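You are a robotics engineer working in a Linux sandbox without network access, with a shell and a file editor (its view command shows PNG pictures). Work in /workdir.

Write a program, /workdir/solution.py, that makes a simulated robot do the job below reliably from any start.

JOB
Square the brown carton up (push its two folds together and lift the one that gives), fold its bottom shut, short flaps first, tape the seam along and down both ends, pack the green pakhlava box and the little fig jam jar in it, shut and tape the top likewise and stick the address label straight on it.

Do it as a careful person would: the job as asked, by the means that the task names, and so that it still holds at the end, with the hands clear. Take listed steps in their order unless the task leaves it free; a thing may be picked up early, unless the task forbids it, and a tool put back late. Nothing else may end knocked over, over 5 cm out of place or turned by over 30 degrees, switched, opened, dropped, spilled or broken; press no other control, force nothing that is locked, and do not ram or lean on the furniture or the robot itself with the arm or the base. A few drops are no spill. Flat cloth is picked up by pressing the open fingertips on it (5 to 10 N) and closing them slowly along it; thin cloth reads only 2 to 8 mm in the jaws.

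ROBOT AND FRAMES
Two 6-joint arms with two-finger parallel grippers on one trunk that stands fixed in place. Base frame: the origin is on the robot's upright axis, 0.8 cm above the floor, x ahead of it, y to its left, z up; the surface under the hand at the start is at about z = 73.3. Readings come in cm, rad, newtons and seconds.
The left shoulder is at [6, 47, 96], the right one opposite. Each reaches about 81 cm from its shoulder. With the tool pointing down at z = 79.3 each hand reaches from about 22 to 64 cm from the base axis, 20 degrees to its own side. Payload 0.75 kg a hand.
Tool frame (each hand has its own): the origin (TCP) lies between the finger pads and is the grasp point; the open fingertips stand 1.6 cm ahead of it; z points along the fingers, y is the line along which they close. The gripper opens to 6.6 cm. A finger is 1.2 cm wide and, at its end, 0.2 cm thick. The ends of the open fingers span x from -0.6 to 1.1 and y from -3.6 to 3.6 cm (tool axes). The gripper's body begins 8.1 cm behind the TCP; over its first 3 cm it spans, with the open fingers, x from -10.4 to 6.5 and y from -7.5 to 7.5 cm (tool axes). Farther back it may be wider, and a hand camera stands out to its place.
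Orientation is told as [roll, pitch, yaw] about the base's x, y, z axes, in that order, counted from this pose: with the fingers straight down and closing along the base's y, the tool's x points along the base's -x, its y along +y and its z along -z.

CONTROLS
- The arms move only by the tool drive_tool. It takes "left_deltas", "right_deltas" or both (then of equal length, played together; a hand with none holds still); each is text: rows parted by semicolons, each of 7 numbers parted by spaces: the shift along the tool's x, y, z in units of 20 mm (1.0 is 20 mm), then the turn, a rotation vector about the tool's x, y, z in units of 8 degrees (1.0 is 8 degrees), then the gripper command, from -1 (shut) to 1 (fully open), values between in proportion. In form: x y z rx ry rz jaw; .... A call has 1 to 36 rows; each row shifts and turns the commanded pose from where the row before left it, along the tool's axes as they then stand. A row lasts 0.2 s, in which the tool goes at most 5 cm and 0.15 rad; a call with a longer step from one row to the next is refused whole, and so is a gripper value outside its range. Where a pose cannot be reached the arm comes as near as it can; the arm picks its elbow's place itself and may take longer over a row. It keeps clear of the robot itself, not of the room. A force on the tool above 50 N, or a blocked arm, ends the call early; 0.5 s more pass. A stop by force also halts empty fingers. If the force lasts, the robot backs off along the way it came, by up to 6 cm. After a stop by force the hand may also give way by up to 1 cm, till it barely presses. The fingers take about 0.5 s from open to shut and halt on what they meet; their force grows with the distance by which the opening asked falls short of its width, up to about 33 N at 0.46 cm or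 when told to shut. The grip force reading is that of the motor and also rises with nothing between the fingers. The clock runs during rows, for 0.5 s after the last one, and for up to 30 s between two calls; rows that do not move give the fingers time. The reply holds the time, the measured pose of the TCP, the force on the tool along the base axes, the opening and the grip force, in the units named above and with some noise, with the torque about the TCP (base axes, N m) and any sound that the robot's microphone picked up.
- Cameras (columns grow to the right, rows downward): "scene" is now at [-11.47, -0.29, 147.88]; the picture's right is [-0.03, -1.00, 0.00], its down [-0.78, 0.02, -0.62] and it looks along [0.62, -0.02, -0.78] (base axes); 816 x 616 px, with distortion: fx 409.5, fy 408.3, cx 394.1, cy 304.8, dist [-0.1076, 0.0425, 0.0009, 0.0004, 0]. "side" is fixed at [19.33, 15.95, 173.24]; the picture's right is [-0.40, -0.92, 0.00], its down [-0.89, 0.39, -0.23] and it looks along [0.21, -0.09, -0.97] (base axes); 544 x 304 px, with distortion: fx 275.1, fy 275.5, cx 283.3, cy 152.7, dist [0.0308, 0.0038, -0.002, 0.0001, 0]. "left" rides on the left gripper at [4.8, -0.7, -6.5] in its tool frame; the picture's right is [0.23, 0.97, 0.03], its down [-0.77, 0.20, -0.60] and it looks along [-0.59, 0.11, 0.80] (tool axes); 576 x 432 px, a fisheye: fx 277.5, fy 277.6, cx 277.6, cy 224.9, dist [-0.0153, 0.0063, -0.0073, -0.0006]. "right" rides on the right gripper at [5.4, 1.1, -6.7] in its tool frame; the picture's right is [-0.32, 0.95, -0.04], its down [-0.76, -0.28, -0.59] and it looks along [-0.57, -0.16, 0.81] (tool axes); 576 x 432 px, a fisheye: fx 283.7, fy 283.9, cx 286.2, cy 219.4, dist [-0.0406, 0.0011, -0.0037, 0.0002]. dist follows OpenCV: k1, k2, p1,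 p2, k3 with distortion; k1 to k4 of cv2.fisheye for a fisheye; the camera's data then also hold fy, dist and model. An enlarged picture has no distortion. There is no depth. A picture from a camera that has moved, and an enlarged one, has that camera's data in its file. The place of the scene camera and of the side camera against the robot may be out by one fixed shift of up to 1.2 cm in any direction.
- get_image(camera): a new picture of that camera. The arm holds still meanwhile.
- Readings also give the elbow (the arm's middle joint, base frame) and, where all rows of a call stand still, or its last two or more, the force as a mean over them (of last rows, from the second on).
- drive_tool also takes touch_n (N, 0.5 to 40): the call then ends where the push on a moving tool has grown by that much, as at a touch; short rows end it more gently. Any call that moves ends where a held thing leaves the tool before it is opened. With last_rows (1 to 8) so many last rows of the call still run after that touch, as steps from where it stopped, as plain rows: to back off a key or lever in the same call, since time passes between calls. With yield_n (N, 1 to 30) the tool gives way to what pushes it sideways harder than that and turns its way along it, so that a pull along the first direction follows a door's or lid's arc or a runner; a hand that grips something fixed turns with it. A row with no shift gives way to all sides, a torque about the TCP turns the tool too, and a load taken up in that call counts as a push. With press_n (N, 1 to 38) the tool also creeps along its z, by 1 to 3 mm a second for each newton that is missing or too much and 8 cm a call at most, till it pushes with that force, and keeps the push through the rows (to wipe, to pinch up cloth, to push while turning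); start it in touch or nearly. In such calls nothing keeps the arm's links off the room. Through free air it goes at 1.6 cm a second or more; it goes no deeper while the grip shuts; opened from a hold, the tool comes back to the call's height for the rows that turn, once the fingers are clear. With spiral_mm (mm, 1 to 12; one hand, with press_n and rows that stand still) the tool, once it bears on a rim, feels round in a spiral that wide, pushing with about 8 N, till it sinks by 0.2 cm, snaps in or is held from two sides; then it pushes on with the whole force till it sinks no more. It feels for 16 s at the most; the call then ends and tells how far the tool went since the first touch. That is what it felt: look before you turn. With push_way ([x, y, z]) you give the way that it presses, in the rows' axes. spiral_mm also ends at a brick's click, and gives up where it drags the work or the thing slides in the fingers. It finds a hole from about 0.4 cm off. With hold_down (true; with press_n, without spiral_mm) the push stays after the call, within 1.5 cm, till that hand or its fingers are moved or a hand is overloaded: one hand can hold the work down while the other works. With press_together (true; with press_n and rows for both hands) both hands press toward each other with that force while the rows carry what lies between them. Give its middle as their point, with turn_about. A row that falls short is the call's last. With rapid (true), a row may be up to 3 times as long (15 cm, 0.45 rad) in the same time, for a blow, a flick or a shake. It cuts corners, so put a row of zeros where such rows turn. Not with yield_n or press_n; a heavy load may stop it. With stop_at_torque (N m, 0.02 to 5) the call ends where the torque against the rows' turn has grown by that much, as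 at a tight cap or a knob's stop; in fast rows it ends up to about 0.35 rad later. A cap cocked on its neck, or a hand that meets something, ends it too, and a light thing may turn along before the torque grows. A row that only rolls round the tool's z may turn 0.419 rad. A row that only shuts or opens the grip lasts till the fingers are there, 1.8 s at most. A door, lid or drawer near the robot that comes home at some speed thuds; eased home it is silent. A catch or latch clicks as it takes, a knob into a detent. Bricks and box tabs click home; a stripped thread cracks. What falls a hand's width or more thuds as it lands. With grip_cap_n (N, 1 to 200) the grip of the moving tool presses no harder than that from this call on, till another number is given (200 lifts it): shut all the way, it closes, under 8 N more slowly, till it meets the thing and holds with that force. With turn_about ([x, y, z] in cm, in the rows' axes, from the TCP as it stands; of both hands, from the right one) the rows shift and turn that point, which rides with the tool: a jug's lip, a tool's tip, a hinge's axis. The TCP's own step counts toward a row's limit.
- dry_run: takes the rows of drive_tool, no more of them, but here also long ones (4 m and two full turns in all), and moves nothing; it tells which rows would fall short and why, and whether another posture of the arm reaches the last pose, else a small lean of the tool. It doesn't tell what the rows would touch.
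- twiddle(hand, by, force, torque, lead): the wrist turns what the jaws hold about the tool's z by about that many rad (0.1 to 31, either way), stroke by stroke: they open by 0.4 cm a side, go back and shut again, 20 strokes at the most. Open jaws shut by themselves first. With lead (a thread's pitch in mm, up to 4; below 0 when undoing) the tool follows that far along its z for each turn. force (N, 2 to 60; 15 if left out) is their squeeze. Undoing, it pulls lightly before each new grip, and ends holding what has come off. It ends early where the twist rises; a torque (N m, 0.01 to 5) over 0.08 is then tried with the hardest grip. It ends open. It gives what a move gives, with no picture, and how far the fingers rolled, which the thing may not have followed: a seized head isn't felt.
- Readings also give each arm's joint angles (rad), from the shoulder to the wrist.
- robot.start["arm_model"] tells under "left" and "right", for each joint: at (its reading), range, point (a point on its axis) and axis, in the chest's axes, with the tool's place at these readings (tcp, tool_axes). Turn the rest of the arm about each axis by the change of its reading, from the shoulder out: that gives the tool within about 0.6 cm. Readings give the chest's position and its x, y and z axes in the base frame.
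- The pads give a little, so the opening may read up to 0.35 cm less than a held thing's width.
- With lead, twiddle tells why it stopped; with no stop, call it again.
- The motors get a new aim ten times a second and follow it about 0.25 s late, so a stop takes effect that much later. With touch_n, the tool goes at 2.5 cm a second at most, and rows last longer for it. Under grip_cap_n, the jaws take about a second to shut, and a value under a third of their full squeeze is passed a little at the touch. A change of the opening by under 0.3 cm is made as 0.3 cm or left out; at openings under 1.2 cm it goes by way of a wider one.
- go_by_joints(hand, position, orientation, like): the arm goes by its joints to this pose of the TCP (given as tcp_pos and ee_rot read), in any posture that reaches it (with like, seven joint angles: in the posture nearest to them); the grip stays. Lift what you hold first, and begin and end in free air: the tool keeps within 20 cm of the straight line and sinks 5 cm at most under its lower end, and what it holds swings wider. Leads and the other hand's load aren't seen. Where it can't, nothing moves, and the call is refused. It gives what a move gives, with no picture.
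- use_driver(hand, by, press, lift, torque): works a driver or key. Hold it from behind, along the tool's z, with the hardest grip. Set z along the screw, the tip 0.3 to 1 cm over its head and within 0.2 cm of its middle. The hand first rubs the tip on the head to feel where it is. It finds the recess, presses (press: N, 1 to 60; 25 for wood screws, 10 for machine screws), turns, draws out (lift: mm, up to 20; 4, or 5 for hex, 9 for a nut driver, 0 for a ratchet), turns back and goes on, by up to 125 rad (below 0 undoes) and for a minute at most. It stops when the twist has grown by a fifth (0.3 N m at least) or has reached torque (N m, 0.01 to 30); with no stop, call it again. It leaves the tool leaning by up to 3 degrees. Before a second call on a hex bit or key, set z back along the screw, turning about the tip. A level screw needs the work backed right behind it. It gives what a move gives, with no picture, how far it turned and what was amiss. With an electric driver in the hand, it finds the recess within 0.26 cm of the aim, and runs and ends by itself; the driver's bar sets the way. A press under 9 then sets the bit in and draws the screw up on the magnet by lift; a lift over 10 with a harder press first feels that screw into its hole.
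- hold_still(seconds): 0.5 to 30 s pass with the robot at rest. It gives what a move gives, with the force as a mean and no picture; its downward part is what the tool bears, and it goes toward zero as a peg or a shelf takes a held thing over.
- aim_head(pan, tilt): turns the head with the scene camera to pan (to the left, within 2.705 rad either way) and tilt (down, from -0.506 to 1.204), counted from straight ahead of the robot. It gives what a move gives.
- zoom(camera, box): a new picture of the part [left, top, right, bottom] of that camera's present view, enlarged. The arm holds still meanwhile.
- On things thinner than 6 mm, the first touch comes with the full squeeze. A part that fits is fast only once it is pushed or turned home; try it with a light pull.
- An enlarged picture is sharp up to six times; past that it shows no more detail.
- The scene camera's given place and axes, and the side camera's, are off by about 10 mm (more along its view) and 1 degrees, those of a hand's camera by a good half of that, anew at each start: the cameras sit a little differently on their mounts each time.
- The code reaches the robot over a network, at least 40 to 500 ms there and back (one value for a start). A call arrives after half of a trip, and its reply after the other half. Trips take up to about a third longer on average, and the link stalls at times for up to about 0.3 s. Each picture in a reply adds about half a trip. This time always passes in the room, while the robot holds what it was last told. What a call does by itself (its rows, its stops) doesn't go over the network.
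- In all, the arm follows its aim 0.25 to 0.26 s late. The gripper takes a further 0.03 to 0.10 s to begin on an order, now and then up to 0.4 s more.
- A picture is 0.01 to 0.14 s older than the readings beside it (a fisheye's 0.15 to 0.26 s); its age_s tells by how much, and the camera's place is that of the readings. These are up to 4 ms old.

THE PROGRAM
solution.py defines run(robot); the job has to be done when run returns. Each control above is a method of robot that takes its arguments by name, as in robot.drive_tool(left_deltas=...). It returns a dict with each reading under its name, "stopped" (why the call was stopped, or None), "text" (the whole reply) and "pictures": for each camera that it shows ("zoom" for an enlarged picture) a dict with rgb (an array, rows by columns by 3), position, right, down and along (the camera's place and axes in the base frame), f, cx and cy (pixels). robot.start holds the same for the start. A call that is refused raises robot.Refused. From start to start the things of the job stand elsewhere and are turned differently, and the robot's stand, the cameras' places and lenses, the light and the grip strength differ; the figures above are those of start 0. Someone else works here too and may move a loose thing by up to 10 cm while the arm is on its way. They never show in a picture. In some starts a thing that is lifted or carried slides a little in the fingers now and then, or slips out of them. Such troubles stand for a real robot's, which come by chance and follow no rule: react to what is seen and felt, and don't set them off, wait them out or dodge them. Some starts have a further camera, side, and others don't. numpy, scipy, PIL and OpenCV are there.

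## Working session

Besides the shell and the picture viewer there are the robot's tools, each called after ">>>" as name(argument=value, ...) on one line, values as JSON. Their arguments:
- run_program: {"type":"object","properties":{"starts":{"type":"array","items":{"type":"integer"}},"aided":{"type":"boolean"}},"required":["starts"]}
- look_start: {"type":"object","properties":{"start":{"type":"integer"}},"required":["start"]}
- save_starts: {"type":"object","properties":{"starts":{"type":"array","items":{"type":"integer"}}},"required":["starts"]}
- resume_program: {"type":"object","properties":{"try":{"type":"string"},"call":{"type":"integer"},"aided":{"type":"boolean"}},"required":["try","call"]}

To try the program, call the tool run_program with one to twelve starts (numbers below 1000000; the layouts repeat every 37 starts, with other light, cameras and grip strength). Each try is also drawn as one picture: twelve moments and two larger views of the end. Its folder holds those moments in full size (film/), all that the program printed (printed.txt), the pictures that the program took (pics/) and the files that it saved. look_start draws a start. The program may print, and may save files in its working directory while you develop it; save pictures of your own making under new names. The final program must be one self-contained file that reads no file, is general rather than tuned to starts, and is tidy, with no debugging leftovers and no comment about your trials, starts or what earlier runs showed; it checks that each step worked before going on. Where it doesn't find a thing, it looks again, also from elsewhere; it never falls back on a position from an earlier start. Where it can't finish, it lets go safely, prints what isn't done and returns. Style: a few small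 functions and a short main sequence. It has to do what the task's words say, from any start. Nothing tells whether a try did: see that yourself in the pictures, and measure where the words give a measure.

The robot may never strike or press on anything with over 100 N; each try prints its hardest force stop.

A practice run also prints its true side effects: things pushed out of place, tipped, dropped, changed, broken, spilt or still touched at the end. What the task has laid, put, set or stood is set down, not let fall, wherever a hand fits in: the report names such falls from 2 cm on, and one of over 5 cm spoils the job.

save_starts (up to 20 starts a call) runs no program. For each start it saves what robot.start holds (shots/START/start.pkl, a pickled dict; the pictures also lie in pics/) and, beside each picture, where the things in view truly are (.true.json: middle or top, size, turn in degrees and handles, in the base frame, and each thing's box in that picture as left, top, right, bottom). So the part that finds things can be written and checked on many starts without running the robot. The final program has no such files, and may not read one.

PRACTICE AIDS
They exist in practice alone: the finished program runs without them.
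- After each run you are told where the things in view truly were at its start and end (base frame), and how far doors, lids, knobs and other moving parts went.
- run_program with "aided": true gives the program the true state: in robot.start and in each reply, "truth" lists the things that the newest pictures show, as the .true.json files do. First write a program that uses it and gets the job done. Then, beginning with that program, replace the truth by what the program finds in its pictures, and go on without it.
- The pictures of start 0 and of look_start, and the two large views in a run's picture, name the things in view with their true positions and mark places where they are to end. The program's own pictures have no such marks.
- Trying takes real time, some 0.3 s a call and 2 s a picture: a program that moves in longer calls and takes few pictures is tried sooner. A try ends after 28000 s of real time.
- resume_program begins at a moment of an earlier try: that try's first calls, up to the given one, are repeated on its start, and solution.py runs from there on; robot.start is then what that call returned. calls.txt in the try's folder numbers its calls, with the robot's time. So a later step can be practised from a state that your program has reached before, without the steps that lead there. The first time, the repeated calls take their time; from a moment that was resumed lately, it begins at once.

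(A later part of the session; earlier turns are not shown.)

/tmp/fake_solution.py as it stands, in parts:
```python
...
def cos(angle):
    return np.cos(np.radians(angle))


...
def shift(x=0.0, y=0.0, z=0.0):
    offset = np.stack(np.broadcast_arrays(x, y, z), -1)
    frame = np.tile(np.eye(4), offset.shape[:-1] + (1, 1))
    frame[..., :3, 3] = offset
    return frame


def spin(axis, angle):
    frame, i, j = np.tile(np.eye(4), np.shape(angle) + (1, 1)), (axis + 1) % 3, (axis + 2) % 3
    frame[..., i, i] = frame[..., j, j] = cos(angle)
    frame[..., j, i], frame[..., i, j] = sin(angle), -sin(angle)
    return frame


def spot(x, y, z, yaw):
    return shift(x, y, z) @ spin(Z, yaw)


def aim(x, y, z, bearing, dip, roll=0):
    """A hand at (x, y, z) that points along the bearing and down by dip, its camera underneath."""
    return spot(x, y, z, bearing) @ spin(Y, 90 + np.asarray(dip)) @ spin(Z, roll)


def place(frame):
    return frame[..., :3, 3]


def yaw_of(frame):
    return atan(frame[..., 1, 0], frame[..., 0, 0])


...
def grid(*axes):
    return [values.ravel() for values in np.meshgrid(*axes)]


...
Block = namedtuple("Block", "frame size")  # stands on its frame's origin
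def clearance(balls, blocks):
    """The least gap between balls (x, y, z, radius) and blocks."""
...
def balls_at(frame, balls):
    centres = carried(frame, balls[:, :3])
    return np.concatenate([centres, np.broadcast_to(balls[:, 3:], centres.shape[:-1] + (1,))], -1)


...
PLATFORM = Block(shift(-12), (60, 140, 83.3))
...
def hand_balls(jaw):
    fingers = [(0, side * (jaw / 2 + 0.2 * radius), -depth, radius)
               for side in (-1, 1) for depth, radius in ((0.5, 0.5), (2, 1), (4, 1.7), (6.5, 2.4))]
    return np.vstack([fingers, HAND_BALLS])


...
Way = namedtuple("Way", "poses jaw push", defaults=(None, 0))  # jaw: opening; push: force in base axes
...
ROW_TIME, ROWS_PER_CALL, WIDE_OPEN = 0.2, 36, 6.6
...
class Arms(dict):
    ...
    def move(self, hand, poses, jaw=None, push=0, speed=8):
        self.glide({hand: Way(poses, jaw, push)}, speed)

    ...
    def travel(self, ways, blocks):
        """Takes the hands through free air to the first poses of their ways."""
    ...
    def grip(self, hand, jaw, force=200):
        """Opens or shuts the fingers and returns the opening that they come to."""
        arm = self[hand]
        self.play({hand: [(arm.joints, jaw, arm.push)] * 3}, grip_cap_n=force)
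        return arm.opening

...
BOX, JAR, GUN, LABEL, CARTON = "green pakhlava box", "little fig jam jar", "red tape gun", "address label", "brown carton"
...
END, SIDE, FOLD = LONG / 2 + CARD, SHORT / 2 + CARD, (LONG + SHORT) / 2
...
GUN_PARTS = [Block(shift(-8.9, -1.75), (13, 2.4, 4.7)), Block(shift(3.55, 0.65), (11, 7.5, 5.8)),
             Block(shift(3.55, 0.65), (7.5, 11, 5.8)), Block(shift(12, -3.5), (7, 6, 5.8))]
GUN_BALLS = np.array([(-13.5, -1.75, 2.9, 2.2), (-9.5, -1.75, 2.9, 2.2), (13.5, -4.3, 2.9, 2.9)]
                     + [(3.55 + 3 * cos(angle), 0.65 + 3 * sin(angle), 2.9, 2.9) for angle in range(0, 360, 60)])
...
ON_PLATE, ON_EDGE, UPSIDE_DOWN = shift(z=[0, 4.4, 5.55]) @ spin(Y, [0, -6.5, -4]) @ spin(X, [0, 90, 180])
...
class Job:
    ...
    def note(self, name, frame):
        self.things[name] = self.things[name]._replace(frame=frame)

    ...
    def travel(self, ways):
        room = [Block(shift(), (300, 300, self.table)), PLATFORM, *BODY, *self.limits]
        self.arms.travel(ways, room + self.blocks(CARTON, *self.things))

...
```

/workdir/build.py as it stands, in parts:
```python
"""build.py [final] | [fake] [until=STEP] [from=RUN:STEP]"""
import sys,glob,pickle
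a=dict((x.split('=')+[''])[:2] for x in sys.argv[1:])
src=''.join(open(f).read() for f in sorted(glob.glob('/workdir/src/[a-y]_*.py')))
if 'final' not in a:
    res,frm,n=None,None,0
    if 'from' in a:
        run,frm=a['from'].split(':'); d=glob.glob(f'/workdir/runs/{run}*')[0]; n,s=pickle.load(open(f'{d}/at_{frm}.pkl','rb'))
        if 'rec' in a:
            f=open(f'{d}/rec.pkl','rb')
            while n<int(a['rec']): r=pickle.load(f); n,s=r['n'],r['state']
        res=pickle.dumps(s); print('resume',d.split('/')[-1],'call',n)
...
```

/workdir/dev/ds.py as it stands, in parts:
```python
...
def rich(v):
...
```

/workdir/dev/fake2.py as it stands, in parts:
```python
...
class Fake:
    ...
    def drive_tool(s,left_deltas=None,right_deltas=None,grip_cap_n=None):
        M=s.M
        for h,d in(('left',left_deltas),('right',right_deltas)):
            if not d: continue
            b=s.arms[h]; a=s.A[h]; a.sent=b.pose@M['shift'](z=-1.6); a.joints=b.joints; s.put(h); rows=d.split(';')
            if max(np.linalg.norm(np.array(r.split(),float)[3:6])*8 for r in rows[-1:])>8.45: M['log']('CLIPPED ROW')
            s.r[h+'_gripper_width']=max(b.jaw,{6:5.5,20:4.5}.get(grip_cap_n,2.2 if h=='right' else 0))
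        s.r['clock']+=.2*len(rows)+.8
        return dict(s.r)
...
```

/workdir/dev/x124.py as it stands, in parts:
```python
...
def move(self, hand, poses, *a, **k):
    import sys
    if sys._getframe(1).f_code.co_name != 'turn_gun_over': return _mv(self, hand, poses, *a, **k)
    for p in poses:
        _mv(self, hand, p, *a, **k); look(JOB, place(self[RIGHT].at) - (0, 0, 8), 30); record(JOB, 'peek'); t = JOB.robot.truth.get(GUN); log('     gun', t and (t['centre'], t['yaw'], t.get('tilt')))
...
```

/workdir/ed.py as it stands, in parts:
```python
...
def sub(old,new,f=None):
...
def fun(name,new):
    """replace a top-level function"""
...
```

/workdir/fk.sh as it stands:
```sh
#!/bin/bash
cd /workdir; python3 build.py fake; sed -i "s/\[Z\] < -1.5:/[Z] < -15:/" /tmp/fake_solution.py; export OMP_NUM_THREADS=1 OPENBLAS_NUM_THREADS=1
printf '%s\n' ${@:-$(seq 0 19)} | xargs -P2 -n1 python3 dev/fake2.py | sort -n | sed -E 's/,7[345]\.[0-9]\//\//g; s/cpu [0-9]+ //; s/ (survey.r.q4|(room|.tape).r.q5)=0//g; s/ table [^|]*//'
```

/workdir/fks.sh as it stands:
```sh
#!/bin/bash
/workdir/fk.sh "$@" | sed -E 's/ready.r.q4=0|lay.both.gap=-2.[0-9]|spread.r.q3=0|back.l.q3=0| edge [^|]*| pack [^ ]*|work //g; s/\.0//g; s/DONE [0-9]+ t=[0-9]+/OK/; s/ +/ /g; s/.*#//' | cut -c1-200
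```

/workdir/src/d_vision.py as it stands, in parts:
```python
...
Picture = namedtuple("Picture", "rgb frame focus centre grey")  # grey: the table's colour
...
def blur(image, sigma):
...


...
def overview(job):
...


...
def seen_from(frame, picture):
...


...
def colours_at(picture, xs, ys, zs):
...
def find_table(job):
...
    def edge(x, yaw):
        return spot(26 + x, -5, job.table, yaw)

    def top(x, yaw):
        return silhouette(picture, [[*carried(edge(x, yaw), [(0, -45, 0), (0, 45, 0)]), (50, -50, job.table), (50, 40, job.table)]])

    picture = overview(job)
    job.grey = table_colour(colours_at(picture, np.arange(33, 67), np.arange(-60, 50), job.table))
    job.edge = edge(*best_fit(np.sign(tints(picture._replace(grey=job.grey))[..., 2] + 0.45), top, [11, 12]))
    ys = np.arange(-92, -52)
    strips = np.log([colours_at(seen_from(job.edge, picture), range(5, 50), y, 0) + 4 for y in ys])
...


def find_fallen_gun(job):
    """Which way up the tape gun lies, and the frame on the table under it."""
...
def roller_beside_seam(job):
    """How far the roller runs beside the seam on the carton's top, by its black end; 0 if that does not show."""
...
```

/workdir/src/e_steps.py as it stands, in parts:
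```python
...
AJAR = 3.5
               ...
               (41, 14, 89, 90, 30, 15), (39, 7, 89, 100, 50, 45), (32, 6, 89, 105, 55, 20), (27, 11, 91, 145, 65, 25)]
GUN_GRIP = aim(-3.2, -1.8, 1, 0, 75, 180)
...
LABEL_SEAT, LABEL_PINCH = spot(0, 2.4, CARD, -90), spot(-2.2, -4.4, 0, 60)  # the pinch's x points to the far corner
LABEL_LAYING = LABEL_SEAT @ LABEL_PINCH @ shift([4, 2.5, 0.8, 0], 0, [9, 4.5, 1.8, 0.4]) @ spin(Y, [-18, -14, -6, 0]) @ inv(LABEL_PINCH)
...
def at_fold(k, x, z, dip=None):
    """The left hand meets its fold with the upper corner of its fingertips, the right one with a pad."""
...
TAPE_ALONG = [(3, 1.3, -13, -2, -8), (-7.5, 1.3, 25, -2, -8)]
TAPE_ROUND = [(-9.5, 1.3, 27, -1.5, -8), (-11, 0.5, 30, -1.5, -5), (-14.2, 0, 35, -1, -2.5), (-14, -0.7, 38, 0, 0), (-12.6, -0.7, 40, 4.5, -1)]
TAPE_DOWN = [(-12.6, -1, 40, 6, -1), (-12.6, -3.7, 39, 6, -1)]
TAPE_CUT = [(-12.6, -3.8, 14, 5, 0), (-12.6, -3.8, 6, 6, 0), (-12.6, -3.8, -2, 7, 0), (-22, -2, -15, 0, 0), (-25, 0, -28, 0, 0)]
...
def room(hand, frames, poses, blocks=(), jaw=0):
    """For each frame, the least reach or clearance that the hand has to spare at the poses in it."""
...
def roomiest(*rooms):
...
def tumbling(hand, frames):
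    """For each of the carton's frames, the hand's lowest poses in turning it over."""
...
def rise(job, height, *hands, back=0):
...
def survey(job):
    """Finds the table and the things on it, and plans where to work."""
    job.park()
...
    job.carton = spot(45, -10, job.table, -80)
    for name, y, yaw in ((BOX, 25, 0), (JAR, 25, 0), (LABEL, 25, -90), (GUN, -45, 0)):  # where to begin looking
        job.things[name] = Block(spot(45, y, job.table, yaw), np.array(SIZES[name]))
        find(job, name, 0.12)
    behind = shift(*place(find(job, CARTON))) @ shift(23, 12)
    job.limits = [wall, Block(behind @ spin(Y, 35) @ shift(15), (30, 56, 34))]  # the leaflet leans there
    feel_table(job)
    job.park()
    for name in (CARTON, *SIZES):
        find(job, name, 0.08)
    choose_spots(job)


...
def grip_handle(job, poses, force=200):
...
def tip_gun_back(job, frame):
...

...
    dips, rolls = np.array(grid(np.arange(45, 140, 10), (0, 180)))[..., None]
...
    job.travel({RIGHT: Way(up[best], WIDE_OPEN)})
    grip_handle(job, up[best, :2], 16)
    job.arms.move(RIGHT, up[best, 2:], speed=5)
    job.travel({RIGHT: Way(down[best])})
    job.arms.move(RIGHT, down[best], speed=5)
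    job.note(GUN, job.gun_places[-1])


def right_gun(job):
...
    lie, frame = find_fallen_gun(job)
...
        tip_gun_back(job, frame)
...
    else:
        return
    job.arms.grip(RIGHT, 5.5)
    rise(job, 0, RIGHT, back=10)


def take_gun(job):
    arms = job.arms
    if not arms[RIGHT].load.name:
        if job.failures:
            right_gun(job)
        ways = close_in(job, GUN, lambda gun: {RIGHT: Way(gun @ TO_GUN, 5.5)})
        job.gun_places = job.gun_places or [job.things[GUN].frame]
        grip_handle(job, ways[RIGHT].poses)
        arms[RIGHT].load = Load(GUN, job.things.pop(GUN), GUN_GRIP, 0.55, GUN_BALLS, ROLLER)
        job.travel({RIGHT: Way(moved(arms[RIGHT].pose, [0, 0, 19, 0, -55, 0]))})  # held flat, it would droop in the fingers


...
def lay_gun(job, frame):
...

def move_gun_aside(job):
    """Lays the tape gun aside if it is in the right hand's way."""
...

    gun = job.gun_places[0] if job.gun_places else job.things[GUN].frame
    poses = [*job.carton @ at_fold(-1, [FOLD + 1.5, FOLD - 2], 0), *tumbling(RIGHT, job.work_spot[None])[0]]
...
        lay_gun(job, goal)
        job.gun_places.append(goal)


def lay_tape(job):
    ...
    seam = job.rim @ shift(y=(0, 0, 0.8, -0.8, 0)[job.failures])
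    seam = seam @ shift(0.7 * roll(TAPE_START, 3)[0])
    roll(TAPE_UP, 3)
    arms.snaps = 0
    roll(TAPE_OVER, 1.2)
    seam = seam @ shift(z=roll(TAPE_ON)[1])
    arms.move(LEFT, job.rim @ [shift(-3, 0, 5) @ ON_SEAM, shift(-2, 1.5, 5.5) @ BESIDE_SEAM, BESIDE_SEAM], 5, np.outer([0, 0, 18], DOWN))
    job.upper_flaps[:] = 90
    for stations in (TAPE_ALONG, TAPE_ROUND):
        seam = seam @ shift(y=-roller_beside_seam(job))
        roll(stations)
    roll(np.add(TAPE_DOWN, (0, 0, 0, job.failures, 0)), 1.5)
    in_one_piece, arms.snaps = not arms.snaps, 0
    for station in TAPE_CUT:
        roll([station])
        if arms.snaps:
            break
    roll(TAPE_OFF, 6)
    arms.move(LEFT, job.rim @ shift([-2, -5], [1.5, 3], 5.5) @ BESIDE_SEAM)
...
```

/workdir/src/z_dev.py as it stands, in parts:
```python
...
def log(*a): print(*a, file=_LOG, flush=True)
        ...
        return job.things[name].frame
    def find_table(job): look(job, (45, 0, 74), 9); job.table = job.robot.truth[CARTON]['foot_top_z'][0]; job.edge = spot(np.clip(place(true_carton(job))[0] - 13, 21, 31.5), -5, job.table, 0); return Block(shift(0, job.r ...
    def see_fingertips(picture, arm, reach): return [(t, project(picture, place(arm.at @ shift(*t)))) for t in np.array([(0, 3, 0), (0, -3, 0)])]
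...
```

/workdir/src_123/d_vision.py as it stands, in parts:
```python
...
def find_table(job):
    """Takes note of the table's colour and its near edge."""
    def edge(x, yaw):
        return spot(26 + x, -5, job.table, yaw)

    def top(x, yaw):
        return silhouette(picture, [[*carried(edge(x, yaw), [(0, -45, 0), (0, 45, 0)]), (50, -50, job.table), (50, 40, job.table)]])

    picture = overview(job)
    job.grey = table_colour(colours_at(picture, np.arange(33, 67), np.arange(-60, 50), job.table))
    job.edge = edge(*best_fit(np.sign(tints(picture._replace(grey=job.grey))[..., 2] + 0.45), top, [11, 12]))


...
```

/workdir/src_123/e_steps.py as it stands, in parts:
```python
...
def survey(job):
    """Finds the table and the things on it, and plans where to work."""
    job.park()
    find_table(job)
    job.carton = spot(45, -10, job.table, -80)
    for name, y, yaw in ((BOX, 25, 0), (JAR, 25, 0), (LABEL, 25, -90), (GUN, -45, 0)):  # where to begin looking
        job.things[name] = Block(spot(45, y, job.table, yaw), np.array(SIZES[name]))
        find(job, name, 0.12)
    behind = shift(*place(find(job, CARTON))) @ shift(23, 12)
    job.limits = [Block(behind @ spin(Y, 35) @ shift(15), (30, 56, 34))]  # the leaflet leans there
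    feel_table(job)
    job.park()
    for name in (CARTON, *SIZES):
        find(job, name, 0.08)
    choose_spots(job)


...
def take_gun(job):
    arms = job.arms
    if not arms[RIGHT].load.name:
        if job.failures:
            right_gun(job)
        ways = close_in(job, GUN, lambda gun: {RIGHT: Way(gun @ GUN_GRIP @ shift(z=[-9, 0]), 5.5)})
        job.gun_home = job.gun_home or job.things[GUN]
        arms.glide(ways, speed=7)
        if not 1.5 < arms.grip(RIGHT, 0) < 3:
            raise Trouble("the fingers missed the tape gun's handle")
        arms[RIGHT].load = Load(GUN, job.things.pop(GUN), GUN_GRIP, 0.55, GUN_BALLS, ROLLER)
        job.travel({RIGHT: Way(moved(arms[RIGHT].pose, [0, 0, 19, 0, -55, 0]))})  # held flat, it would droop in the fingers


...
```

```bash
cd /workdir && cat > /tmp/e.py <<'E'
from ed import *
sub('''    """Takes note of the table's colour and its near edge."""''','''    """Takes note of the table's colour and its near edge, and returns the wall just beyond its right edge."""''')
sub('''top, [11, 12]))
''','''top, [11, 12]))
    ys = np.arange(-92, -52)
    strips = np.log([colours_at(seen_from(job.edge, picture), range(5, 50), y, 0) + 4 for y in ys])
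    beyond = ys[np.percentile(norm(strips[3:] - strips[:-3], axis=2), 30, axis=1).argmax()]
    return Block(job.edge @ shift(y=beyond - 11), (200, 20, 100))
''')
sub('''    find_table(job)
    job.carton''','''    wall = find_table(job)
    job.carton''')
sub('job.limits = [Block(behind @ spin(Y, 35)','job.limits = [wall, Block(behind @ spin(Y, 35)')
fun('move_gun_aside','''def move_gun_aside(job):
    """Lays the tape gun aside if it is in the right hand's way."""
    def spare(guns):
        return clearance(balls_at(inv(guns), balls), GUN_PARTS)

    gun = job.gun_places[0] if job.gun_places else job.things[GUN].frame
    poses = [*job.carton @ at_fold(-1, [FOLD + 1.5, FOLD - 2], 0), *tumbling(RIGHT, job.work_spot[None])[0]]
    balls = np.vstack(balls_at(np.array(poses), hand_balls(AJAR)))
    if spare(gun) < 1:
        aside, yaw = grid(np.arange(18), np.arange(-30, 61, 10))
        spots = shift(*place(gun)) @ spot(0, -aside, 0, yaw)
        goal = spots[roomiest(spare(spots), room(RIGHT, spots, TO_GUN, job.limits, WIDE_OPEN), 3 - aside / 5 - abs(yaw - yaw_of(gun)) / 60,
                              clearance(balls_at(spots, GUN_BALLS), job.limits + job.blocks(CARTON)))]
        lay_gun(job, goal)
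        job.gun_places.append(goal)
''')
sub('''GUN_GRIP = aim(-3.2, -1.8, 1, 0, 75, 180)
''','''GUN_GRIP = aim(-3.2, -1.8, 1, 0, 75, 180)
TO_GUN = GUN_GRIP @ shift(z=[-9, 0])
''')
sub('Way(gun @ GUN_GRIP @ shift(z=[-9, 0]), 5.5)','Way(gun @ TO_GUN, 5.5)')
fun('turn_gun_over','''def hoist_gun_back(job, frame, flip):
    """Lifted loosely by its handle's end, the gun swings to hang, and can then be laid in its place either way up."""
    dips, rolls = np.array(grid(np.arange(45, 140, 10), (0, 180)))[..., None]
    up = frame @ aim([-12, -12, -9, 0], -1.8 * cos(flip), [9, 1, 18, 32], 0, dips, rolls)
    down = job.gun_places[-1] @ aim([-8, -3, -1, -4, -8, -10], -1.8, [32, 32, 24, 19, 11, 1.7], 0, [85, 50, 50, 55, 60, 65], rolls + flip)
    blocks = [PLATFORM, *job.limits, *job.blocks(GUN, CARTON)]
    best = roomiest(room(RIGHT, shift()[None], up, blocks, WIDE_OPEN), room(RIGHT, shift()[None], down, job.limits))
    job.travel({RIGHT: Way(up[best], WIDE_OPEN)})
    grip_handle(job, up[best, :2], 16)
    job.arms.move(RIGHT, up[best, 2:], speed=5)
    job.travel({RIGHT: Way(down[best])})
    job.arms.move(RIGHT, down[best], speed=5)
    job.note(GUN, job.gun_places[-1])
''')
fun('right_gun','''def right_gun(job):
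    """Makes the tape gun fit to be taken if a fall has left it on its edge, upside down or hard to get at."""
    lie, frame = find_fallen_gun(job)
    if lie is ON_EDGE:
        tip_gun_back(job, frame)
    elif lie is UPSIDE_DOWN or room(RIGHT, frame @ spin(Z, [-15, 0, 15]), TO_GUN, [PLATFORM, *job.limits]).max() < 0:
        hoist_gun_back(job, frame, 180 * (lie is UPSIDE_DOWN))
    else:
        return
    job.arms.grip(RIGHT, 5.5)
    rise(job, 0, RIGHT, back=10)
''')
sub("21, 31.5), -5, job.table, 0)","21, 31.5), -5, job.table, 0); return Block(shift(0, job.robot.truth[GUN]['centre'][1] - 41, 74), (200, 20, 100))")
E
PYTHONPATH=. python3 /tmp/e.py; cat > /tmp/b.py <<'E'
import sys; sys.path.insert(0,'/workdir/dev')
from ds import *
ov=pickle.load(open('/tmp/ov.pkl','rb'))
for L,(P,J) in ov.items():
    P=Picture(*P); P=seen_from(J['edge'],P._replace(rgb=blur(P.rgb,1)))
    ys = np.arange(-92, -52)
    strips = np.log([colours_at(P, range(5, 50), y, 0) + 4 for y in ys]); g=np.percentile(norm(strips[3:] - strips[:-3], axis=2), 30, axis=1); k=g.argmax()
    print(L,ys[k],'%.2f %.2f'%(g[k],np.delete(g,range(max(k-4,0),min(k+5,len(g)))).max()),end=' | ')
E
python3 /tmp/b.py; echo; time ./fks.sh; for i in $(seq 0 19); do echo -n "$i "; grep -h "rooms move_gun" /tmp/fake/$i/log.txt || echo; done
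```

```text
0 -67 0.84 0.25 | 1 -75 0.58 0.23 | 2 -68 0.60 0.22 | 3 -75 0.51 0.23 | 4 -74 0.86 0.24 | 5 -73 0.69 0.23 | 6 -72 0.58 0.26 | 7 -65 0.37 0.26 | 8 -72 0.28 0.23 | 11 -71 0.44 0.27 | 12 -64 0.68 0.27 | 13 -77 0.89 0.23 | 15 -67 0.40 0.25 | 16 -57 0.03 0.03 | 17 -69 0.83 0.27 | 18 -72 0.70 0.23 | 19 -64 0.64 0.27 | 20 -73 0.92 0.25 | 21 -59 0.77 0.71 | 22 -67 0.39 0.24 | 23 -76 0.92 0.04 | 24 -74 0.56 0.25 | 25 -78 0.80 0.21 | 
0 43,-14/-59| 43,-14/-59| OK 
1 43,-16/-59| FAILED aside Trouble(Trouble('something slipped out of the fingers')) [('attempt', 1633)] aside.r.q2=0
2 41.5,-12/-56| 41.5,-12/-56| OK bshort.r.q2=0 
3 43,-14/-59| 43,-14/-59| OK 
4 43,-14/-59| 43,-14/-59| OK jar.l.addre=0.1 jar.l.q4=0 
5 40,-12/-56| 40,-12/-56| OK square.l.q5=0 jar.l.q3=0 
6 43,-14/-59| 43,-14/-59| OK 
7 43,-14/-59| 43,-14/-59| OK 
8 40,-10/-53| 40,-10/-53| OK bshort.r.q2=0 blong.r.q2=0 
9 43,-14/-59| 43,-14/-59| OK 
10 40,-12/-56| 40,-12/-56| OK box.l.littl=0.2 
11 43,-14/-59| 43,-14/-59| OK square.l.q1=0 
12 40,-12/-56| 40,-12/-56| OK jar.l.q3=0 
13 43,-14/-59| 43,-14/-59| OK 
14 40,-14/-59| 40,-14/-59| OK 
15 43,-14/-59| 43,-14/-59| OK 
16 37,-12/-53| FAILED aside Trouble(Trouble('something slipped out of the fingers')) [('attempt', 1633)] aside.r.q2=0
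17 40,-12/-56| 40,-12/-56| OK 
18 43,-14/-59| 43,-14/-59| OK 
19 43,-14/-59| 43,-14/-59| OK jar.l.q3=0 
0   rooms move_gun_aside 83 2.2,9.2,0.8,13.6
1 
2   rooms move_gun_aside 82 2.2,5.0,0.9,13.4
3   rooms move_gun_aside 114 2.6,11.9,1.7,13.8
4 
5   rooms move_gun_aside 163 2.5,11.3,2.4,12.6
6 
7   rooms move_gun_aside 93 1.9,10.2,2.0,11.7
8   rooms move_gun_aside 116 2.5,9.9,1.0,12.2
9   rooms move_gun_aside 26 2.5,7.3,1.3,9.2
10   rooms move_gun_aside 112 2.5,13.3,2.2,13.8
11   rooms move_gun_aside 78 2.1,4.9,1.1,3.6
12   rooms move_gun_aside 21 2.0,14.1,2.1,10.6
13   rooms move_gun_aside 5 3.4,7.9,1.6,8.8
14 
15   rooms move_gun_aside 101 2.2,8.0,0.3,11.5
16 
17   rooms move_gun_aside 23 2.5,10.8,1.9,10.5
18   rooms move_gun_aside 76 2.1,4.5,2.2,7.6
19   rooms move_gun_aside 27 2.1,10.7,0.9,10.4
real	1m41.090s
user	3m6.757s
sys	0m8.149s
```

```bash
cd /workdir && cat > /tmp/b.py <<'E'
import sys; sys.path.insert(0,'/workdir/dev')
from ds import *
ov=pickle.load(open('/tmp/ov.pkl','rb'));seen=pickle.load(open('/tmp/seen.pkl','rb'))
for L,(P,J) in ov.items():
    G0=rich(pickle.load(open(seen[L]+'/at_aside.pkl','rb'))[1])['job']['things'][GUN].frame
    P=Picture(*P); picture=P._replace(rgb=blur(P.rgb,1))
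    def step(line):
        inner, outer = (colours_at(seen_from(line, picture), range(-18, 25), y, 0) + 4 for y in (0.8, -0.8))
        return norm(np.median(np.log(inner / outer), 0))
    y, yaw = grid(np.arange(-45, -20), np.arange(-4, 5))
    lines = spot(*place(G0), yaw_of(J['edge'])) @ spot(0, y, 0, yaw)
    g=np.array([step(l) for l in lines]); k=g.argmax()
    print(L,y[k],yaw[k],'%.0f'%place(inv(J['edge'])@lines[k])[1],'%.2f %.2f'%(g[k],g[abs(y-y[k])>2].max()),end=' | ')
E
python3 /tmp/b.py; sed -i "s/s.r\[h+'_gripper_width'\]=max(b.jaw,{6:5.5,20:4.5}.get(grip_cap_n,2.2 if h=='right' else 0))/s.r[h+'_gripper_width']=max(b.jaw,{6:5.5,20:4.5}.get(grip_cap_n,2.2 if h=='right' or b.load.mass else 0))/" dev/fake2.py
```

```text
0 -31 0 -67 0.88 0.18 | 1 -32 0 -74 0.59 0.16 | 2 -33 0 -66 0.62 0.14 | 3 -28 1 -73 0.51 0.14 | 4 -31 1 -73 0.90 0.17 | 5 -30 4 -72 0.70 0.15 | 6 -30 -1 -73 0.55 0.17 | 7 -28 1 -65 0.38 0.17 | 8 -31 -3 -65 0.32 0.20 | 11 -34 0 -71 0.47 0.19 | 12 -32 0 -62 0.75 0.20 | 13 -28 0 -76 0.88 0.16 | 15 -28 0 -67 0.46 0.16 | 16 -32 0 -79 0.01 0.01 | 17 -32 -1 -67 0.87 0.18 | 18 -29 1 -71 0.68 0.14 | 19 -33 2 -64 0.67 0.17 | 20 -34 -3 -71 1.03 0.19 | 21 -28 0 -78 0.73 0.16 | 22 -30 1 -65 0.44 0.16 | 23 -32 0 -75 0.94 0.15 | 24 -31 -2 -73 0.55 0.15 | 25 -30 0 -77 0.81 0.15 | 
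```

```bash
cd /workdir && sed -i 's/return norm(np.median(np.log(inner \/ outer), 0))/return norm(np.tanh(4 * np.log(inner \/ outer)).mean(0))/; s/range(-18, 25)/range(-12, 28)/' /tmp/b.py && python3 /tmp/b.py
```

```text
0 -31 0 -67 1.67 0.65 | 1 -32 0 -74 1.16 0.58 | 2 -33 0 -66 1.29 0.59 | 3 -28 0 -73 1.41 0.63 | 4 -31 0 -73 1.50 0.62 | 5 -30 4 -72 1.60 0.64 | 6 -30 2 -73 1.02 0.55 | 7 -27 0 -64 1.09 0.67 | 8 -31 -3 -65 1.07 0.68 | 11 -34 0 -71 1.28 0.68 | 12 -32 0 -62 1.62 0.73 | 13 -28 0 -76 1.37 0.65 | 15 -28 -1 -67 1.35 0.47 | 16 -31 -3 -78 0.63 0.33 | 17 -32 -1 -67 1.66 0.72 | 18 -29 -1 -71 1.32 0.50 | 19 -33 1 -64 1.57 0.63 | 20 -34 -3 -71 1.70 0.69 | 21 -28 -1 -78 1.38 0.69 | 22 -30 0 -65 1.23 0.58 | 23 -32 0 -75 1.62 0.50 | 24 -31 0 -73 1.46 0.70 | 25 -30 0 -77 1.21 0.64 | 
```

```bash
cd /workdir && cat > /tmp/e.py <<'E'
from ed import *
sub('''    """Takes note of the table's colour and its near edge, and returns the wall just beyond its right edge."""''','''    """Takes note of the table's colour and its near edge."""''')
sub('''    ys = np.arange(-92, -52)
    strips = np.log([colours_at(seen_from(job.edge, picture), range(5, 50), y, 0) + 4 for y in ys])
    beyond = ys[np.percentile(norm(strips[3:] - strips[:-3], axis=2), 30, axis=1).argmax()]
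    return Block(job.edge @ shift(y=beyond - 11), (200, 20, 100))
''','''

def find_wall(job):
    """The wall just beyond the table's right edge, which is sought to the right of the tape gun."""
    def contrast(line):
        inner, outer = (colours_at(seen_from(line, picture), range(-12, 28), y, 0) + 4 for y in (0.8, -0.8))
        return norm(np.tanh(4 * np.log(inner / outer)).mean(0))

    picture, (ys, yaws) = overview(job), grid(np.arange(-50, -20), np.arange(-4, 5))
    edge = max(spot(*place(job.things[GUN].frame), yaw_of(job.edge)) @ spot(0, ys, 0, yaws), key=contrast)
    return Block(edge @ shift(y=-12), (200, 20, 100))
''')
sub('''    wall = find_table(job)
''','''    find_table(job)
''')
sub('job.limits = [wall, Block(','job.limits = [find_wall(job), Block(')
sub("21, 31.5), -5, job.table, 0); return Block","21, 31.5), -5, job.table, 0)\n    def find_wall(job): return Block")
E
PYTHONPATH=. python3 /tmp/e.py; cat dev/st3.py | head -30; python3 dev/st3.py 123 | cut -c1-220
```

```text
import glob,re,sys
for f in sorted(sum([glob.glob('/workdir/runs/%s_start*/log.txt'%r) for r in sys.argv[1:]],[])):
    n=f.split('/')[-2]
    L=open(f).read().split('\n'); step=None; cur=None; out=[]
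    for i,l in enumerate(L):
        if l.startswith('STEP'): step=l.split()[1]
        if l.strip().startswith('gun: grip'):
            if cur is None or cur['r']: cur=dict(step=step,r=[],ok='?'); out.append(cur)
            cur['dip']=l.split()[4]
        if ' roll:' in l and cur is not None:
            h=l.split('heard:')[1] if 'heard:' in l else '-'
            cur['r'].append(h.replace('rip','r').replace('snap','S').replace(', ','').strip()[:6])
        if ' peek ' in l and cur is not None: cur['r'].append('[%s]'%l.split()[3])
        if 'BESIDE' in l: cur['r'].append('<%s>'%l.split()[1])
        if 'TAPE' in l and cur is not None: cur['ok']='ok    ' if 'True' in l else 'BAD'+l.split()[1]
    for c in out: print(n[9:].ljust(3),c['step'][0],c['dip'],c['ok'],' '.join(c['r']))
124 b 58 ok     r [12.5,-0.5,-4.0] r [12.5,0.2,-1.5] rrr r [3.1,0.3,1.3] <0.4> rrrr [-8.2,-0.2,1.3] <-0.3> rr [-12.6,0.4,-1.2] r [-12.6,0.2,-3.5] r S -
124 t 59 BAD-10 r [12.5,-0.2,-4.4] r [12.6,-0.1,-2.0] rrr r [6.5,-0.8,1.5] <-0.4> rrr [-7.2,-0.2,1.4] <-0.1> Sr [-12.6,0.9,-1.4] rr [-12.7,0.6,-4.4] SrSrS -
124 t 68 ok     r [12.5,-0.4,-4.0] r [12.5,0.1,-1.2] rr rr [1.9,-0.2,1.4] <-0.0> rrrr [-8.2,-0.7,1.4] <-0.6> rr [-12.7,0.6,-1.5] r [-12.6,0.6,-3.4] r S -
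134 b 74 ? r [12.5,-0.7,-3.7] r [12.6,-0.1,-1.0] rrr rr [2.4,-0.1,1.3] <-0.0> rrrr [-7.7,-1.0,1.3] <-0.5> rr [-12.5,-1.0,-1.2] rr [-12.5,-1.0,-3.8] - S -
134 b 19 ? - - - - <0.0> - <0.0> - - - - - - - - -
134 b 75 ok     r [12.4,0.7,-3.8] r [12.6,1.2,-1.0] rrr rr [2.0,0.5,1.3] <0.7> rrrr [-8.0,-0.7,1.3] <-0.4> rr [-12.5,-0.5,-1.5] r [-12.6,-0.6,-3.7] r S -
134 t 73 ok     r [12.4,-0.7,-4.1] r [12.5,-0.3,-1.2] rr rr [2.0,0.0,1.4] <0.3> rrr [-8.7,-1.3,1.3] <-0.7> rr [-12.7,-0.1,-1.5] rr [-12.7,-0.5,-4.4] - S -
149 b 49 ok     - [12.7,-0.2,-4.4] rr [12.5,-0.2,-1.8] r rr [4.4,0.8,1.3] <0.7> rrrr [-7.9,0.7,1.2] <0.3> rr [-12.6,-0.6,-1.2] rr [-12.6,-0.9,-4.3] - S -
149 t 70 ok     - [12.5,0.1,-4.2] rr [12.4,1.1,-1.3] rr rr [3.5,0.7,1.3] <0.8> rrrr [-7.6,-0.3,1.4] <-0.3> rr [-12.6,1.1,-1.0] r [-12.6,0.9,-3.7] r S -
150 b 74 ok     - [12.5,0.9,-3.9] rr [12.4,1.4,-1.0] rr rr [2.4,0.3,1.3] <0.3> rrr [-8.3,0.3,1.2] <-0.1> rr [-12.6,0.6,-1.5] r [-12.7,0.3,-3.7] rr S -
150 t 74 ok     - [12.5,0.2,-4.0] rr [12.6,0.3,-1.3] rr rr [2.5,0.2,1.4] <0.3> rrrr [-8.1,-1.2,1.4] <-0.9> rr [-12.6,0.4,-1.6] r [-12.6,0.3,-3.6] r S -
151 b 75 ok     r [12.4,-0.1,-3.6] r [12.5,-0.0,-0.8] rr rr [2.8,0.1,1.3] <0.0> rrrr [-8.1,-0.1,1.3] <-0.0> rr [-12.7,-0.4,-1.5] rr [-12.6,-0.3,-4.1] - S -
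151 t 74 ok     r [12.5,-0.4,-3.8] r [12.6,0.3,-0.9] rr rr [2.5,0.0,1.4] <0.3> rrrrr [-9.1,-0.5,1.3] <0.2> r [-12.5,-1.0,-1.2] rr [-12.6,-1.0,-4.0] - S -
156 b 40 BAD-11 - [12.5,0.2,-4.0] rr [12.4,0.2,-1.0] rr rr [3.0,0.4,1.3] <0.1> rrrr [-8.1,-0.3,1.2] <-0.3> rr [-12.9,0.1,-0.7] - [-12.9,-0.1,-0.9] - - - S -
156 b 39 ok     r [12.6,-0.0,-3.9] r [12.6,-0.0,-1.1] rr rr [2.4,-0.1,1.3] <-0.0> rrrr [-8.1,-0.2,1.3] <-0.3> rr [-13.1,0.3,-1.1] rr [-13.1,-0.2,-4.5] S -
156 t 40 BAD-11 - [12.4,-0.5,-4.2] rr [12.4,-0.2,-1.4] rr rr [2.9,0.4,1.4] <0.6> rrrr [-7.9,-0.6,1.4] <-0.4> rr [-12.8,-0.7,-0.7] - [-12.8,-0.7,-0.8] - - - S -
156 t 64 ok     r [12.5,0.3,-3.9] r [12.7,1.0,-1.1] rr rr [1.8,0.3,1.4] <0.4> rrr [-8.6,-0.9,1.5] <-0.8> rr [-12.7,0.1,-1.4] r [-12.6,0.1,-3.5] r S -
160 b 70 ok     - [12.6,-0.2,-3.6] rr [12.6,-0.1,-0.9] rrr rrr [2.4,0.1,1.4] <0.3> rrrr [-8.6,-0.2,1.4] <-0.3> rr [-12.7,0.3,-1.2] r [-12.7,0.3,-3.8] r S -
160 t 42 ok     - [12.6,0.3,-4.6] rr [12.5,0.1,-1.7] rr rr [3.6,0.6,1.4] <0.8> rrrr [-7.9,-0.3,1.5] <-0.1> rr [-12.9,-0.4,-1.0] rr [-12.9,-0.8,-4.0] - S -
164 b 64 ok     r [12.6,0.1,-3.9] r [12.6,-0.2,-1.5] rr rr [2.8,0.6,1.4] <0.4> rrrr [-8.0,-0.8,1.2] <0.0> rr [-12.6,-0.8,-1.7] rr [-12.7,-1.0,-4.2] S -
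164 t 63 ok     - [12.6,0.1,-3.7] rr [12.5,0.2,-1.1] rr r [2.1,0.6,1.5] <0.7> rrr [-8.5,-0.9,1.4] <-0.7> rr [-12.7,-0.4,-1.6] rr [-12.8,-0.5,-4.0] - S -
167 b 41 ok     - [12.3,-0.0,-4.4] r [12.7,0.1,-1.9] rrr rr [3.5,0.2,1.3] <0.3> rrrr [-7.7,-0.2,1.2] <-0.4> rr [-12.8,0.5,-0.9] rr [-12.6,-0.5,-4.2] S -
167 t 40 ok     r [12.6,0.2,-4.5] r [12.5,-0.2,-2.1] rrr rr [3.4,0.4,1.4] <0.6> rrrr [-8.1,-0.4,1.3] <-0.3> rr [-12.8,-0.4,-0.8] - [-12.7,-0.3,-0.8] rS -
21  b 67 ok     r [12.6,-0.5,-3.4] r [12.7,-0.4,-0.9] rrr r [2.6,0.2,1.3] <-0.1> rrrr [-8.1,-0.8,1.2] <-0.7> rr [-12.6,-0.1,-2.1] r [-12.5,-0.0,-4.1] - S -
21  t 38 ok     r [12.5,-0.8,-3.5] r [12.5,-0.8,-0.8] rr rr [2.4,-0.7,1.4] <-0.6> rrrr [-8.4,-0.4,1.5] <-0.2> rr [-13.2,0.1,-1.3] rr [-13.1,-0.5,-4.4] S -
```

```bash
cd /workdir && cat > /tmp/e.py <<'E'
from ed import *
sub('TAPE_DOWN = [(-12.6, -1, 40, 6, -1), (-12.6, -3.7, 39, 6, -1)]','TAPE_DOWN = [(-12.6, -0.8, 40, 6, -1), (-13.2, -1.5, 40, 0.5, -1), (-12.6, -1.8, 40, 6, -1), (-12.6, -3.7, 39, 6, -1)]')
sub('''    for stations in (TAPE_ALONG, TAPE_ROUND):
        seam = seam @ shift(y=-roller_beside_seam(job))
''','''    for stations, drift in ((TAPE_ALONG, -0.3), (TAPE_ROUND, 0)):
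        seam = seam @ shift(y=-0.8 * roller_beside_seam(job) - drift)
''')
E
PYTHONPATH=. python3 /tmp/e.py
./fks.sh 1 16 5 101 102 103 104 105; python3 build.py x=dev/x121.py
```

```text
1 43,-16/-59| 43,-14/-59| OK 
5 40,-12/-56| 40,-12/-56| OK square.l.q5=0 jar.l.q3=0 
16 37,-12/-53| 40,-14/-59| OK 
 101 43,-16/-59| 43,-14/-59| OK 
 102 40,-10/-53| 40,-10/-53| OK bshort.r.q2=0 blong.r.q2=0 jar.l.q3=0 
 103 43,-14/-59| 43,-14/-59| OK 
 104 43,-14/-59| 43,-14/-59| OK 
 105 40,-12/-56| 40,-12/-56| OK 
```

>>> run_program(starts=[156,167,134,96,89,79,82,85,83,88,84,124], aided=true)

```text
start 156: the program ran to its end; ended at 1083 s after 416 calls; force stops 0; side effects: none; picture: runs/125_start156/film.png
truly, at the start (base frame, cm): brown carton middle [39.8, -3.8, 74.9], turned -88.0 degrees; green pakhlava box middle [36.9, 37.9, 76.3], turned 15.0 degrees; brown carton inside top [35.3, -4.0, 82.6], turned -88.0 degrees; little fig jam jar middle [32.2, 27.2, 77.4], turned -66.0 degrees; address label middle [50.0, 28.7, 82.3], turned -108.0 degrees; brown carton left bottom flap middle [31.1, -0.6, 75.6], turned to 0.0 degrees (shut 90.0, open 0.0); brown carton left wall middle [39.6, -0.3, 75.6], turned to 2.0 degrees (shut 90.0, open 0.0); brown carton front bottom flap middle [30.9, -4.1, 74.9], turned to 0.0 degrees (shut 90.0, open 0.0); brown carton left top flap middle [48.1, 0.0, 75.6], turned to 0.0 degrees (shut 90.0, open 0.0); brown carton front top flap middle [48.6, -3.5, 74.9], turned to 0.0 degrees (shut 90.0, open 0.0); brown carton back bottom flap middle [31.4, -19.1, 75.8], turned to 0.0 degrees (shut 90.0, open 0.0); brown carton back wall middle [40.3, -18.8, 75.8], turned to 178.0 degrees (shut 90.0, open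 0.0); label feeder middle [52.5, 27.9, 78.5], turned -108.0 degrees; brown carton back top flap middle [49.2, -18.4, 75.8], turned to 0.0 degrees (shut 90.0, open 0.0); carton leaflet middle [74.1, -2.1, 88.0], turned -82.0 degrees; red tape gun middle [43.3, -40.4, 77.6], turned 52.0 degrees
truly, at the end (base frame, cm): brown carton middle [45.5, -5.6, 80.0], turned -53.0 degrees; green pakhlava box middle [37.5, -7.3, 77.0], turned -53.0 degrees; brown carton inside top [39.4, -10.2, 75.5], turned -53.0 degrees; little fig jam jar middle [44.0, -15.7, 78.1], turned 15.0 degrees; address label middle [41.8, -9.4, 85.3], turned -143.0 degrees; red tape gun middle [43.3, -40.4, 77.6], turned 52.0 degrees; label feeder middle [52.5, 27.9, 78.5], turned -108.0 degrees; brown carton right top flap middle [43.8, -16.1, 84.7], turned to 90.0 degrees (shut 90.0, open 0.0); brown carton right wall middle [46.0, -19.2, 80.0], turned to 90.0 degrees (shut 90.0, open 0.0); brown carton back top flap middle [36.3, -12.5, 85.0], turned to 90.2 degrees (shut 90.0, open 0.0); brown carton back wall middle [33.2, -14.8, 80.0], turned to 90.0 degrees (shut 90.0, open 0.0); brown carton front top flap middle [42.5, -7.9, 85.0], turned to 90.3 degrees (shut 90.0, open 0.0); brown carton left top flap middle [35.0, -4.3, 84.7], turned to 90.0 degrees (shut 90.0, open 0.0); brown carton left wall middle [32.7, -1.3, 80.0], turned to 90.0 degrees (shut 90.0, open 0.0); brown carton back bottom flap middle [36.3, -12.5, 74.9], turned to 90.0 degrees (shut 90.0, open 0.0)
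truly, parts that move: brown carton left bottom flap turns from 90 (shut) to 0 (open) degrees: 0 at the start, 0 to 115.3 on the way, 89.7 at the end; brown carton left wall turns from 90 (shut) to 0 (open) degrees: 2 at the start, 2 to 135 on the way, 90 at the end; brown carton front bottom flap turns from 90 (shut) to 0 (open) degrees: 0 at the start, -1 to 90.3 on the way, 90 at the end; brown carton left top flap turns from 90 (shut) to 0 (open) degrees: 0 at the start, 0 to 117.5 on the way, 90 at the end; brown carton front top flap turns from 90 (shut) to 0 (open) degrees: 0 at the start, -46.8 to 90.3 on the way, 90.3 at the end; brown carton back bottom flap turns from 90 (shut) to 0 (open) degrees: 0 at the start, -0.5 to 90.3 on the way, 90 at the end; brown carton back wall turns from 90 (shut) to 0 (open) degrees: 178 at the start, 45 to 178 on the way, 90 at the end; brown carton back top flap turns from 90 (shut) to 0 (open) degrees: 0 at the start, -32.6 to 90.3 on the way, 90.2 at the end

start 167: the program ran to its end; ended at 1099 s after 460 calls; force stops 0; side effects: none; picture: runs/125_start167/film.png
truly, at the start (base frame, cm): brown carton middle [35.8, -1.9, 73.4], turned -77.0 degrees; green pakhlava box middle [32.8, 35.6, 74.9], turned -9.0 degrees; brown carton inside top [31.4, -2.9, 81.1], turned -77.0 degrees; little fig jam jar middle [37.6, 24.9, 75.8], turned -67.0 degrees; address label middle [49.4, 33.5, 80.7], turned -84.0 degrees; label feeder middle [51.9, 33.7, 77.0], turned -84.0 degrees; brown carton left bottom flap middle [26.7, -0.4, 74.1], turned to 0.0 degrees (shut 90.0, open 0.0); brown carton front bottom flap middle [27.1, -3.9, 73.4], turned to 0.0 degrees (shut 90.0, open 0.0); brown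 carton left wall middle [35.0, 1.5, 74.1], turned to 2.0 degrees (shut 90.0, open 0.0); brown carton back bottom flap middle [30.5, -18.5, 74.3], turned to 0.0 degrees (shut 90.0, open 0.0); brown carton left top flap middle [43.3, 3.5, 74.1], turned to 0.0 degrees (shut 90.0, open 0.0); brown carton back wall middle [39.2, -16.5, 74.3], turned to 178.0 degrees (shut 90.0, open 0.0); brown carton front top flap middle [44.4, 0.1, 73.4], turned to 0.0 degrees (shut 90.0, open 0.0); brown carton back top flap middle [47.8, -14.5, 74.3], turned to 0.0 degrees (shut 90.0, open 0.0)
truly, at the end (base frame, cm): brown carton middle [49.7, -8.9, 78.5], turned -56.0 degrees; green pakhlava box middle [41.5, -10.2, 75.6], turned -56.0 degrees; brown carton inside top [43.3, -13.1, 74.0], turned -56.0 degrees; little fig jam jar middle [47.5, -18.7, 76.5], turned -154.0 degrees; address label middle [45.4, -12.0, 83.7], turned -147.0 degrees; brown carton right top flap middle [47.5, -19.3, 83.1], turned to 90.0 degrees (shut 90.0, open 0.0); label feeder middle [51.9, 33.8, 77.0], turned -84.0 degrees; red tape gun middle [45.5, -36.0, 76.1], turned -3.0 degrees; brown carton back top flap middle [40.1, -15.3, 83.5], turned to 90.2 degrees (shut 90.0, open 0.0); brown carton right wall middle [49.6, -22.4, 78.5], turned to 89.9 degrees (shut 90.0, open 0.0); brown carton back wall middle [37.0, -17.4, 78.5], turned to 90.1 degrees (shut 90.0, open 0.0); brown carton front top flap middle [46.5, -11.0, 83.5], turned to 90.3 degrees (shut 90.0, open 0.0); brown carton left top flap middle [39.2, -7.0, 83.1], turned to 90.0 degrees (shut 90.0, open 0.0); brown carton back bottom flap middle [40.1, -15.3, 73.4], turned to 90.0 degrees (shut 90.0, open 0.0); brown carton front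 bottom flap middle [46.5, -11.0, 73.4], turned to 90.0 degrees (shut 90.0, open 0.0); brown carton left wall middle [37.1, -3.9, 78.5], turned to 89.9 degrees (shut 90.0, open 0.0)
truly, parts that move: brown carton left bottom flap turns from 90 (shut) to 0 (open) degrees: 0 at the start, 0 to 113.6 on the way, 89.7 at the end; brown carton front bottom flap turns from 90 (shut) to 0 (open) degrees: 0 at the start, -0.5 to 90.3 on the way, 90 at the end; brown carton left wall turns from 90 (shut) to 0 (open) degrees: 2 at the start, 2 to 135 on the way, 89.9 at the end; brown carton back bottom flap turns from 90 (shut) to 0 (open) degrees: 0 at the start, -0.5 to 90.3 on the way, 90 at the end; brown carton left top flap turns from 90 (shut) to 0 (open) degrees: 0 at the start, 0 to 117.2 on the way, 90 at the end; brown carton back wall turns from 90 (shut) to 0 (open) degrees: 178 at the start, 45 to 178 on the way, 90.1 at the end; brown carton front top flap turns from 90 (shut) to 0 (open) degrees: 0 at the start, -39.9 to 90.3 on the way, 90.3 at the end; brown carton back top flap turns from 90 (shut) to 0 (open) degrees: 0 at the start, -33 to 90.3 on the way, 90.2 at the end

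start 134: the program ran to its end; ended at 1134 s after 423 calls; force stops 0; side effects: none; picture: runs/125_start134/film.png
truly, at the start (base frame, cm): brown carton middle [38.2, -12.2, 74.4], turned -86.0 degrees; green pakhlava box middle [39.5, 27.7, 76.0], turned 5.0 degrees; brown carton inside top [33.8, -12.5, 82.1], turned -86.0 degrees; little fig jam jar middle [42.4, 11.6, 76.7], turned -65.0 degrees; address label middle [59.6, 16.9, 81.8], turned -68.0 degrees; brown carton left bottom flap middle [29.5, -9.3, 75.1], turned to 0.0 degrees (shut 90.0, open 0.0); brown carton front bottom flap middle [29.4, -12.8, 74.4], turned to 0.0 degrees (shut 90.0, open 0.0); brown carton left wall middle [38.0, -8.7, 75.1], turned to 2.0 degrees (shut 90.0, open 0.0); brown carton back bottom flap middle [30.5, -27.8, 75.4], turned to 0.0 degrees (shut 90.0, open 0.0); brown carton left top flap middle [46.4, -8.0, 75.1], turned to 0.0 degrees (shut 90.0, open 0.0); brown carton front top flap middle [47.1, -11.5, 74.4], turned to 0.0 degrees (shut 90.0, open 0.0); brown carton back wall middle [39.3, -27.1, 75.4], turned to 178.0 degrees (shut 90.0, open 0.0); label feeder middle [62.0, 17.8, 78.0], turned -68.0 degrees; brown carton back top flap middle [48.2, -26.4, 75.4], turned to 0.0 degrees (shut 90.0, open 0.0)
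truly, at the end (base frame, cm): brown carton middle [47.2, -8.4, 79.5], turned -56.0 degrees; green pakhlava box middle [39.3, -10.4, 76.6], turned -56.0 degrees; brown carton inside top [40.8, -12.7, 75.1], turned -56.0 degrees; little fig jam jar middle [44.8, -18.5, 77.4], turned -15.0 degrees; address label middle [43.0, -12.6, 84.8], turned -146.0 degrees; brown carton right top flap middle [44.9, -18.8, 84.2], turned to 90.0 degrees (shut 90.0, open 0.0); red tape gun middle [44.0, -49.0, 77.2], turned 22.0 degrees; brown carton right wall middle [47.0, -22.0, 79.5], turned to 90.2 degrees (shut 90.0, open 0.0); brown carton back top flap middle [37.6, -14.8, 84.6], turned to 90.2 degrees (shut 90.0, open 0.0); brown carton back wall middle [34.4, -17.0, 79.5], turned to 89.8 degrees (shut 90.0, open 0.0); brown carton front top flap middle [44.0, -10.6, 84.6], turned to 90.3 degrees (shut 90.0, open 0.0); label feeder middle [62.0, 17.8, 78.0], turned -68.0 degrees; brown carton left top flap middle [36.7, -6.6, 84.2], turned to 90.0 degrees (shut 90.0, open 0.0); brown carton back bottom flap middle [37.6, -14.8, 74.4], turned to 90.0 degrees (shut 90.0, open 0.0); brown carton front bottom flap middle [44.0, -10.6, 74.4], turned to 90.0 degrees (shut 90.0, open 0.0); brown carton left wall middle [34.5, -3.4, 79.5], turned to 90.2 degrees (shut 90.0, open 0.0)
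truly, parts that move: brown carton left bottom flap turns from 90 (shut) to 0 (open) degrees: 0 at the start, 0 to 117.4 on the way, 89.7 at the end; brown carton front bottom flap turns from 90 (shut) to 0 (open) degrees: 0 at the start, -1.1 to 90.3 on the way, 90 at the end; brown carton left wall turns from 90 (shut) to 0 (open) degrees: 2 at the start, 2 to 135 on the way, 90.2 at the end; brown carton back bottom flap turns from 90 (shut) to 0 (open) degrees: 0 at the start, -1.5 to 90.3 on the way, 90 at the end; brown carton left top flap turns from 90 (shut) to 0 (open) degrees: 0 at the start, 0 to 115.4 on the way, 90 at the end; brown carton front top flap turns from 90 (shut) to 0 (open) degrees: 0 at the start, -41.2 to 90.3 on the way, 90.3 at the end; brown carton back wall turns from 90 (shut) to 0 (open) degrees: 178 at the start, 45 to 178 on the way, 89.8 at the end; brown carton back top flap turns from 90 (shut) to 0 (open) degrees: 0 at the start, -34.2 to 90.3 on the way, 90.2 at the end

start 96: the program ran to its end; ended at 1146 s after 420 calls; force stops 0; side effects: none; picture: runs/125_start96/film.png
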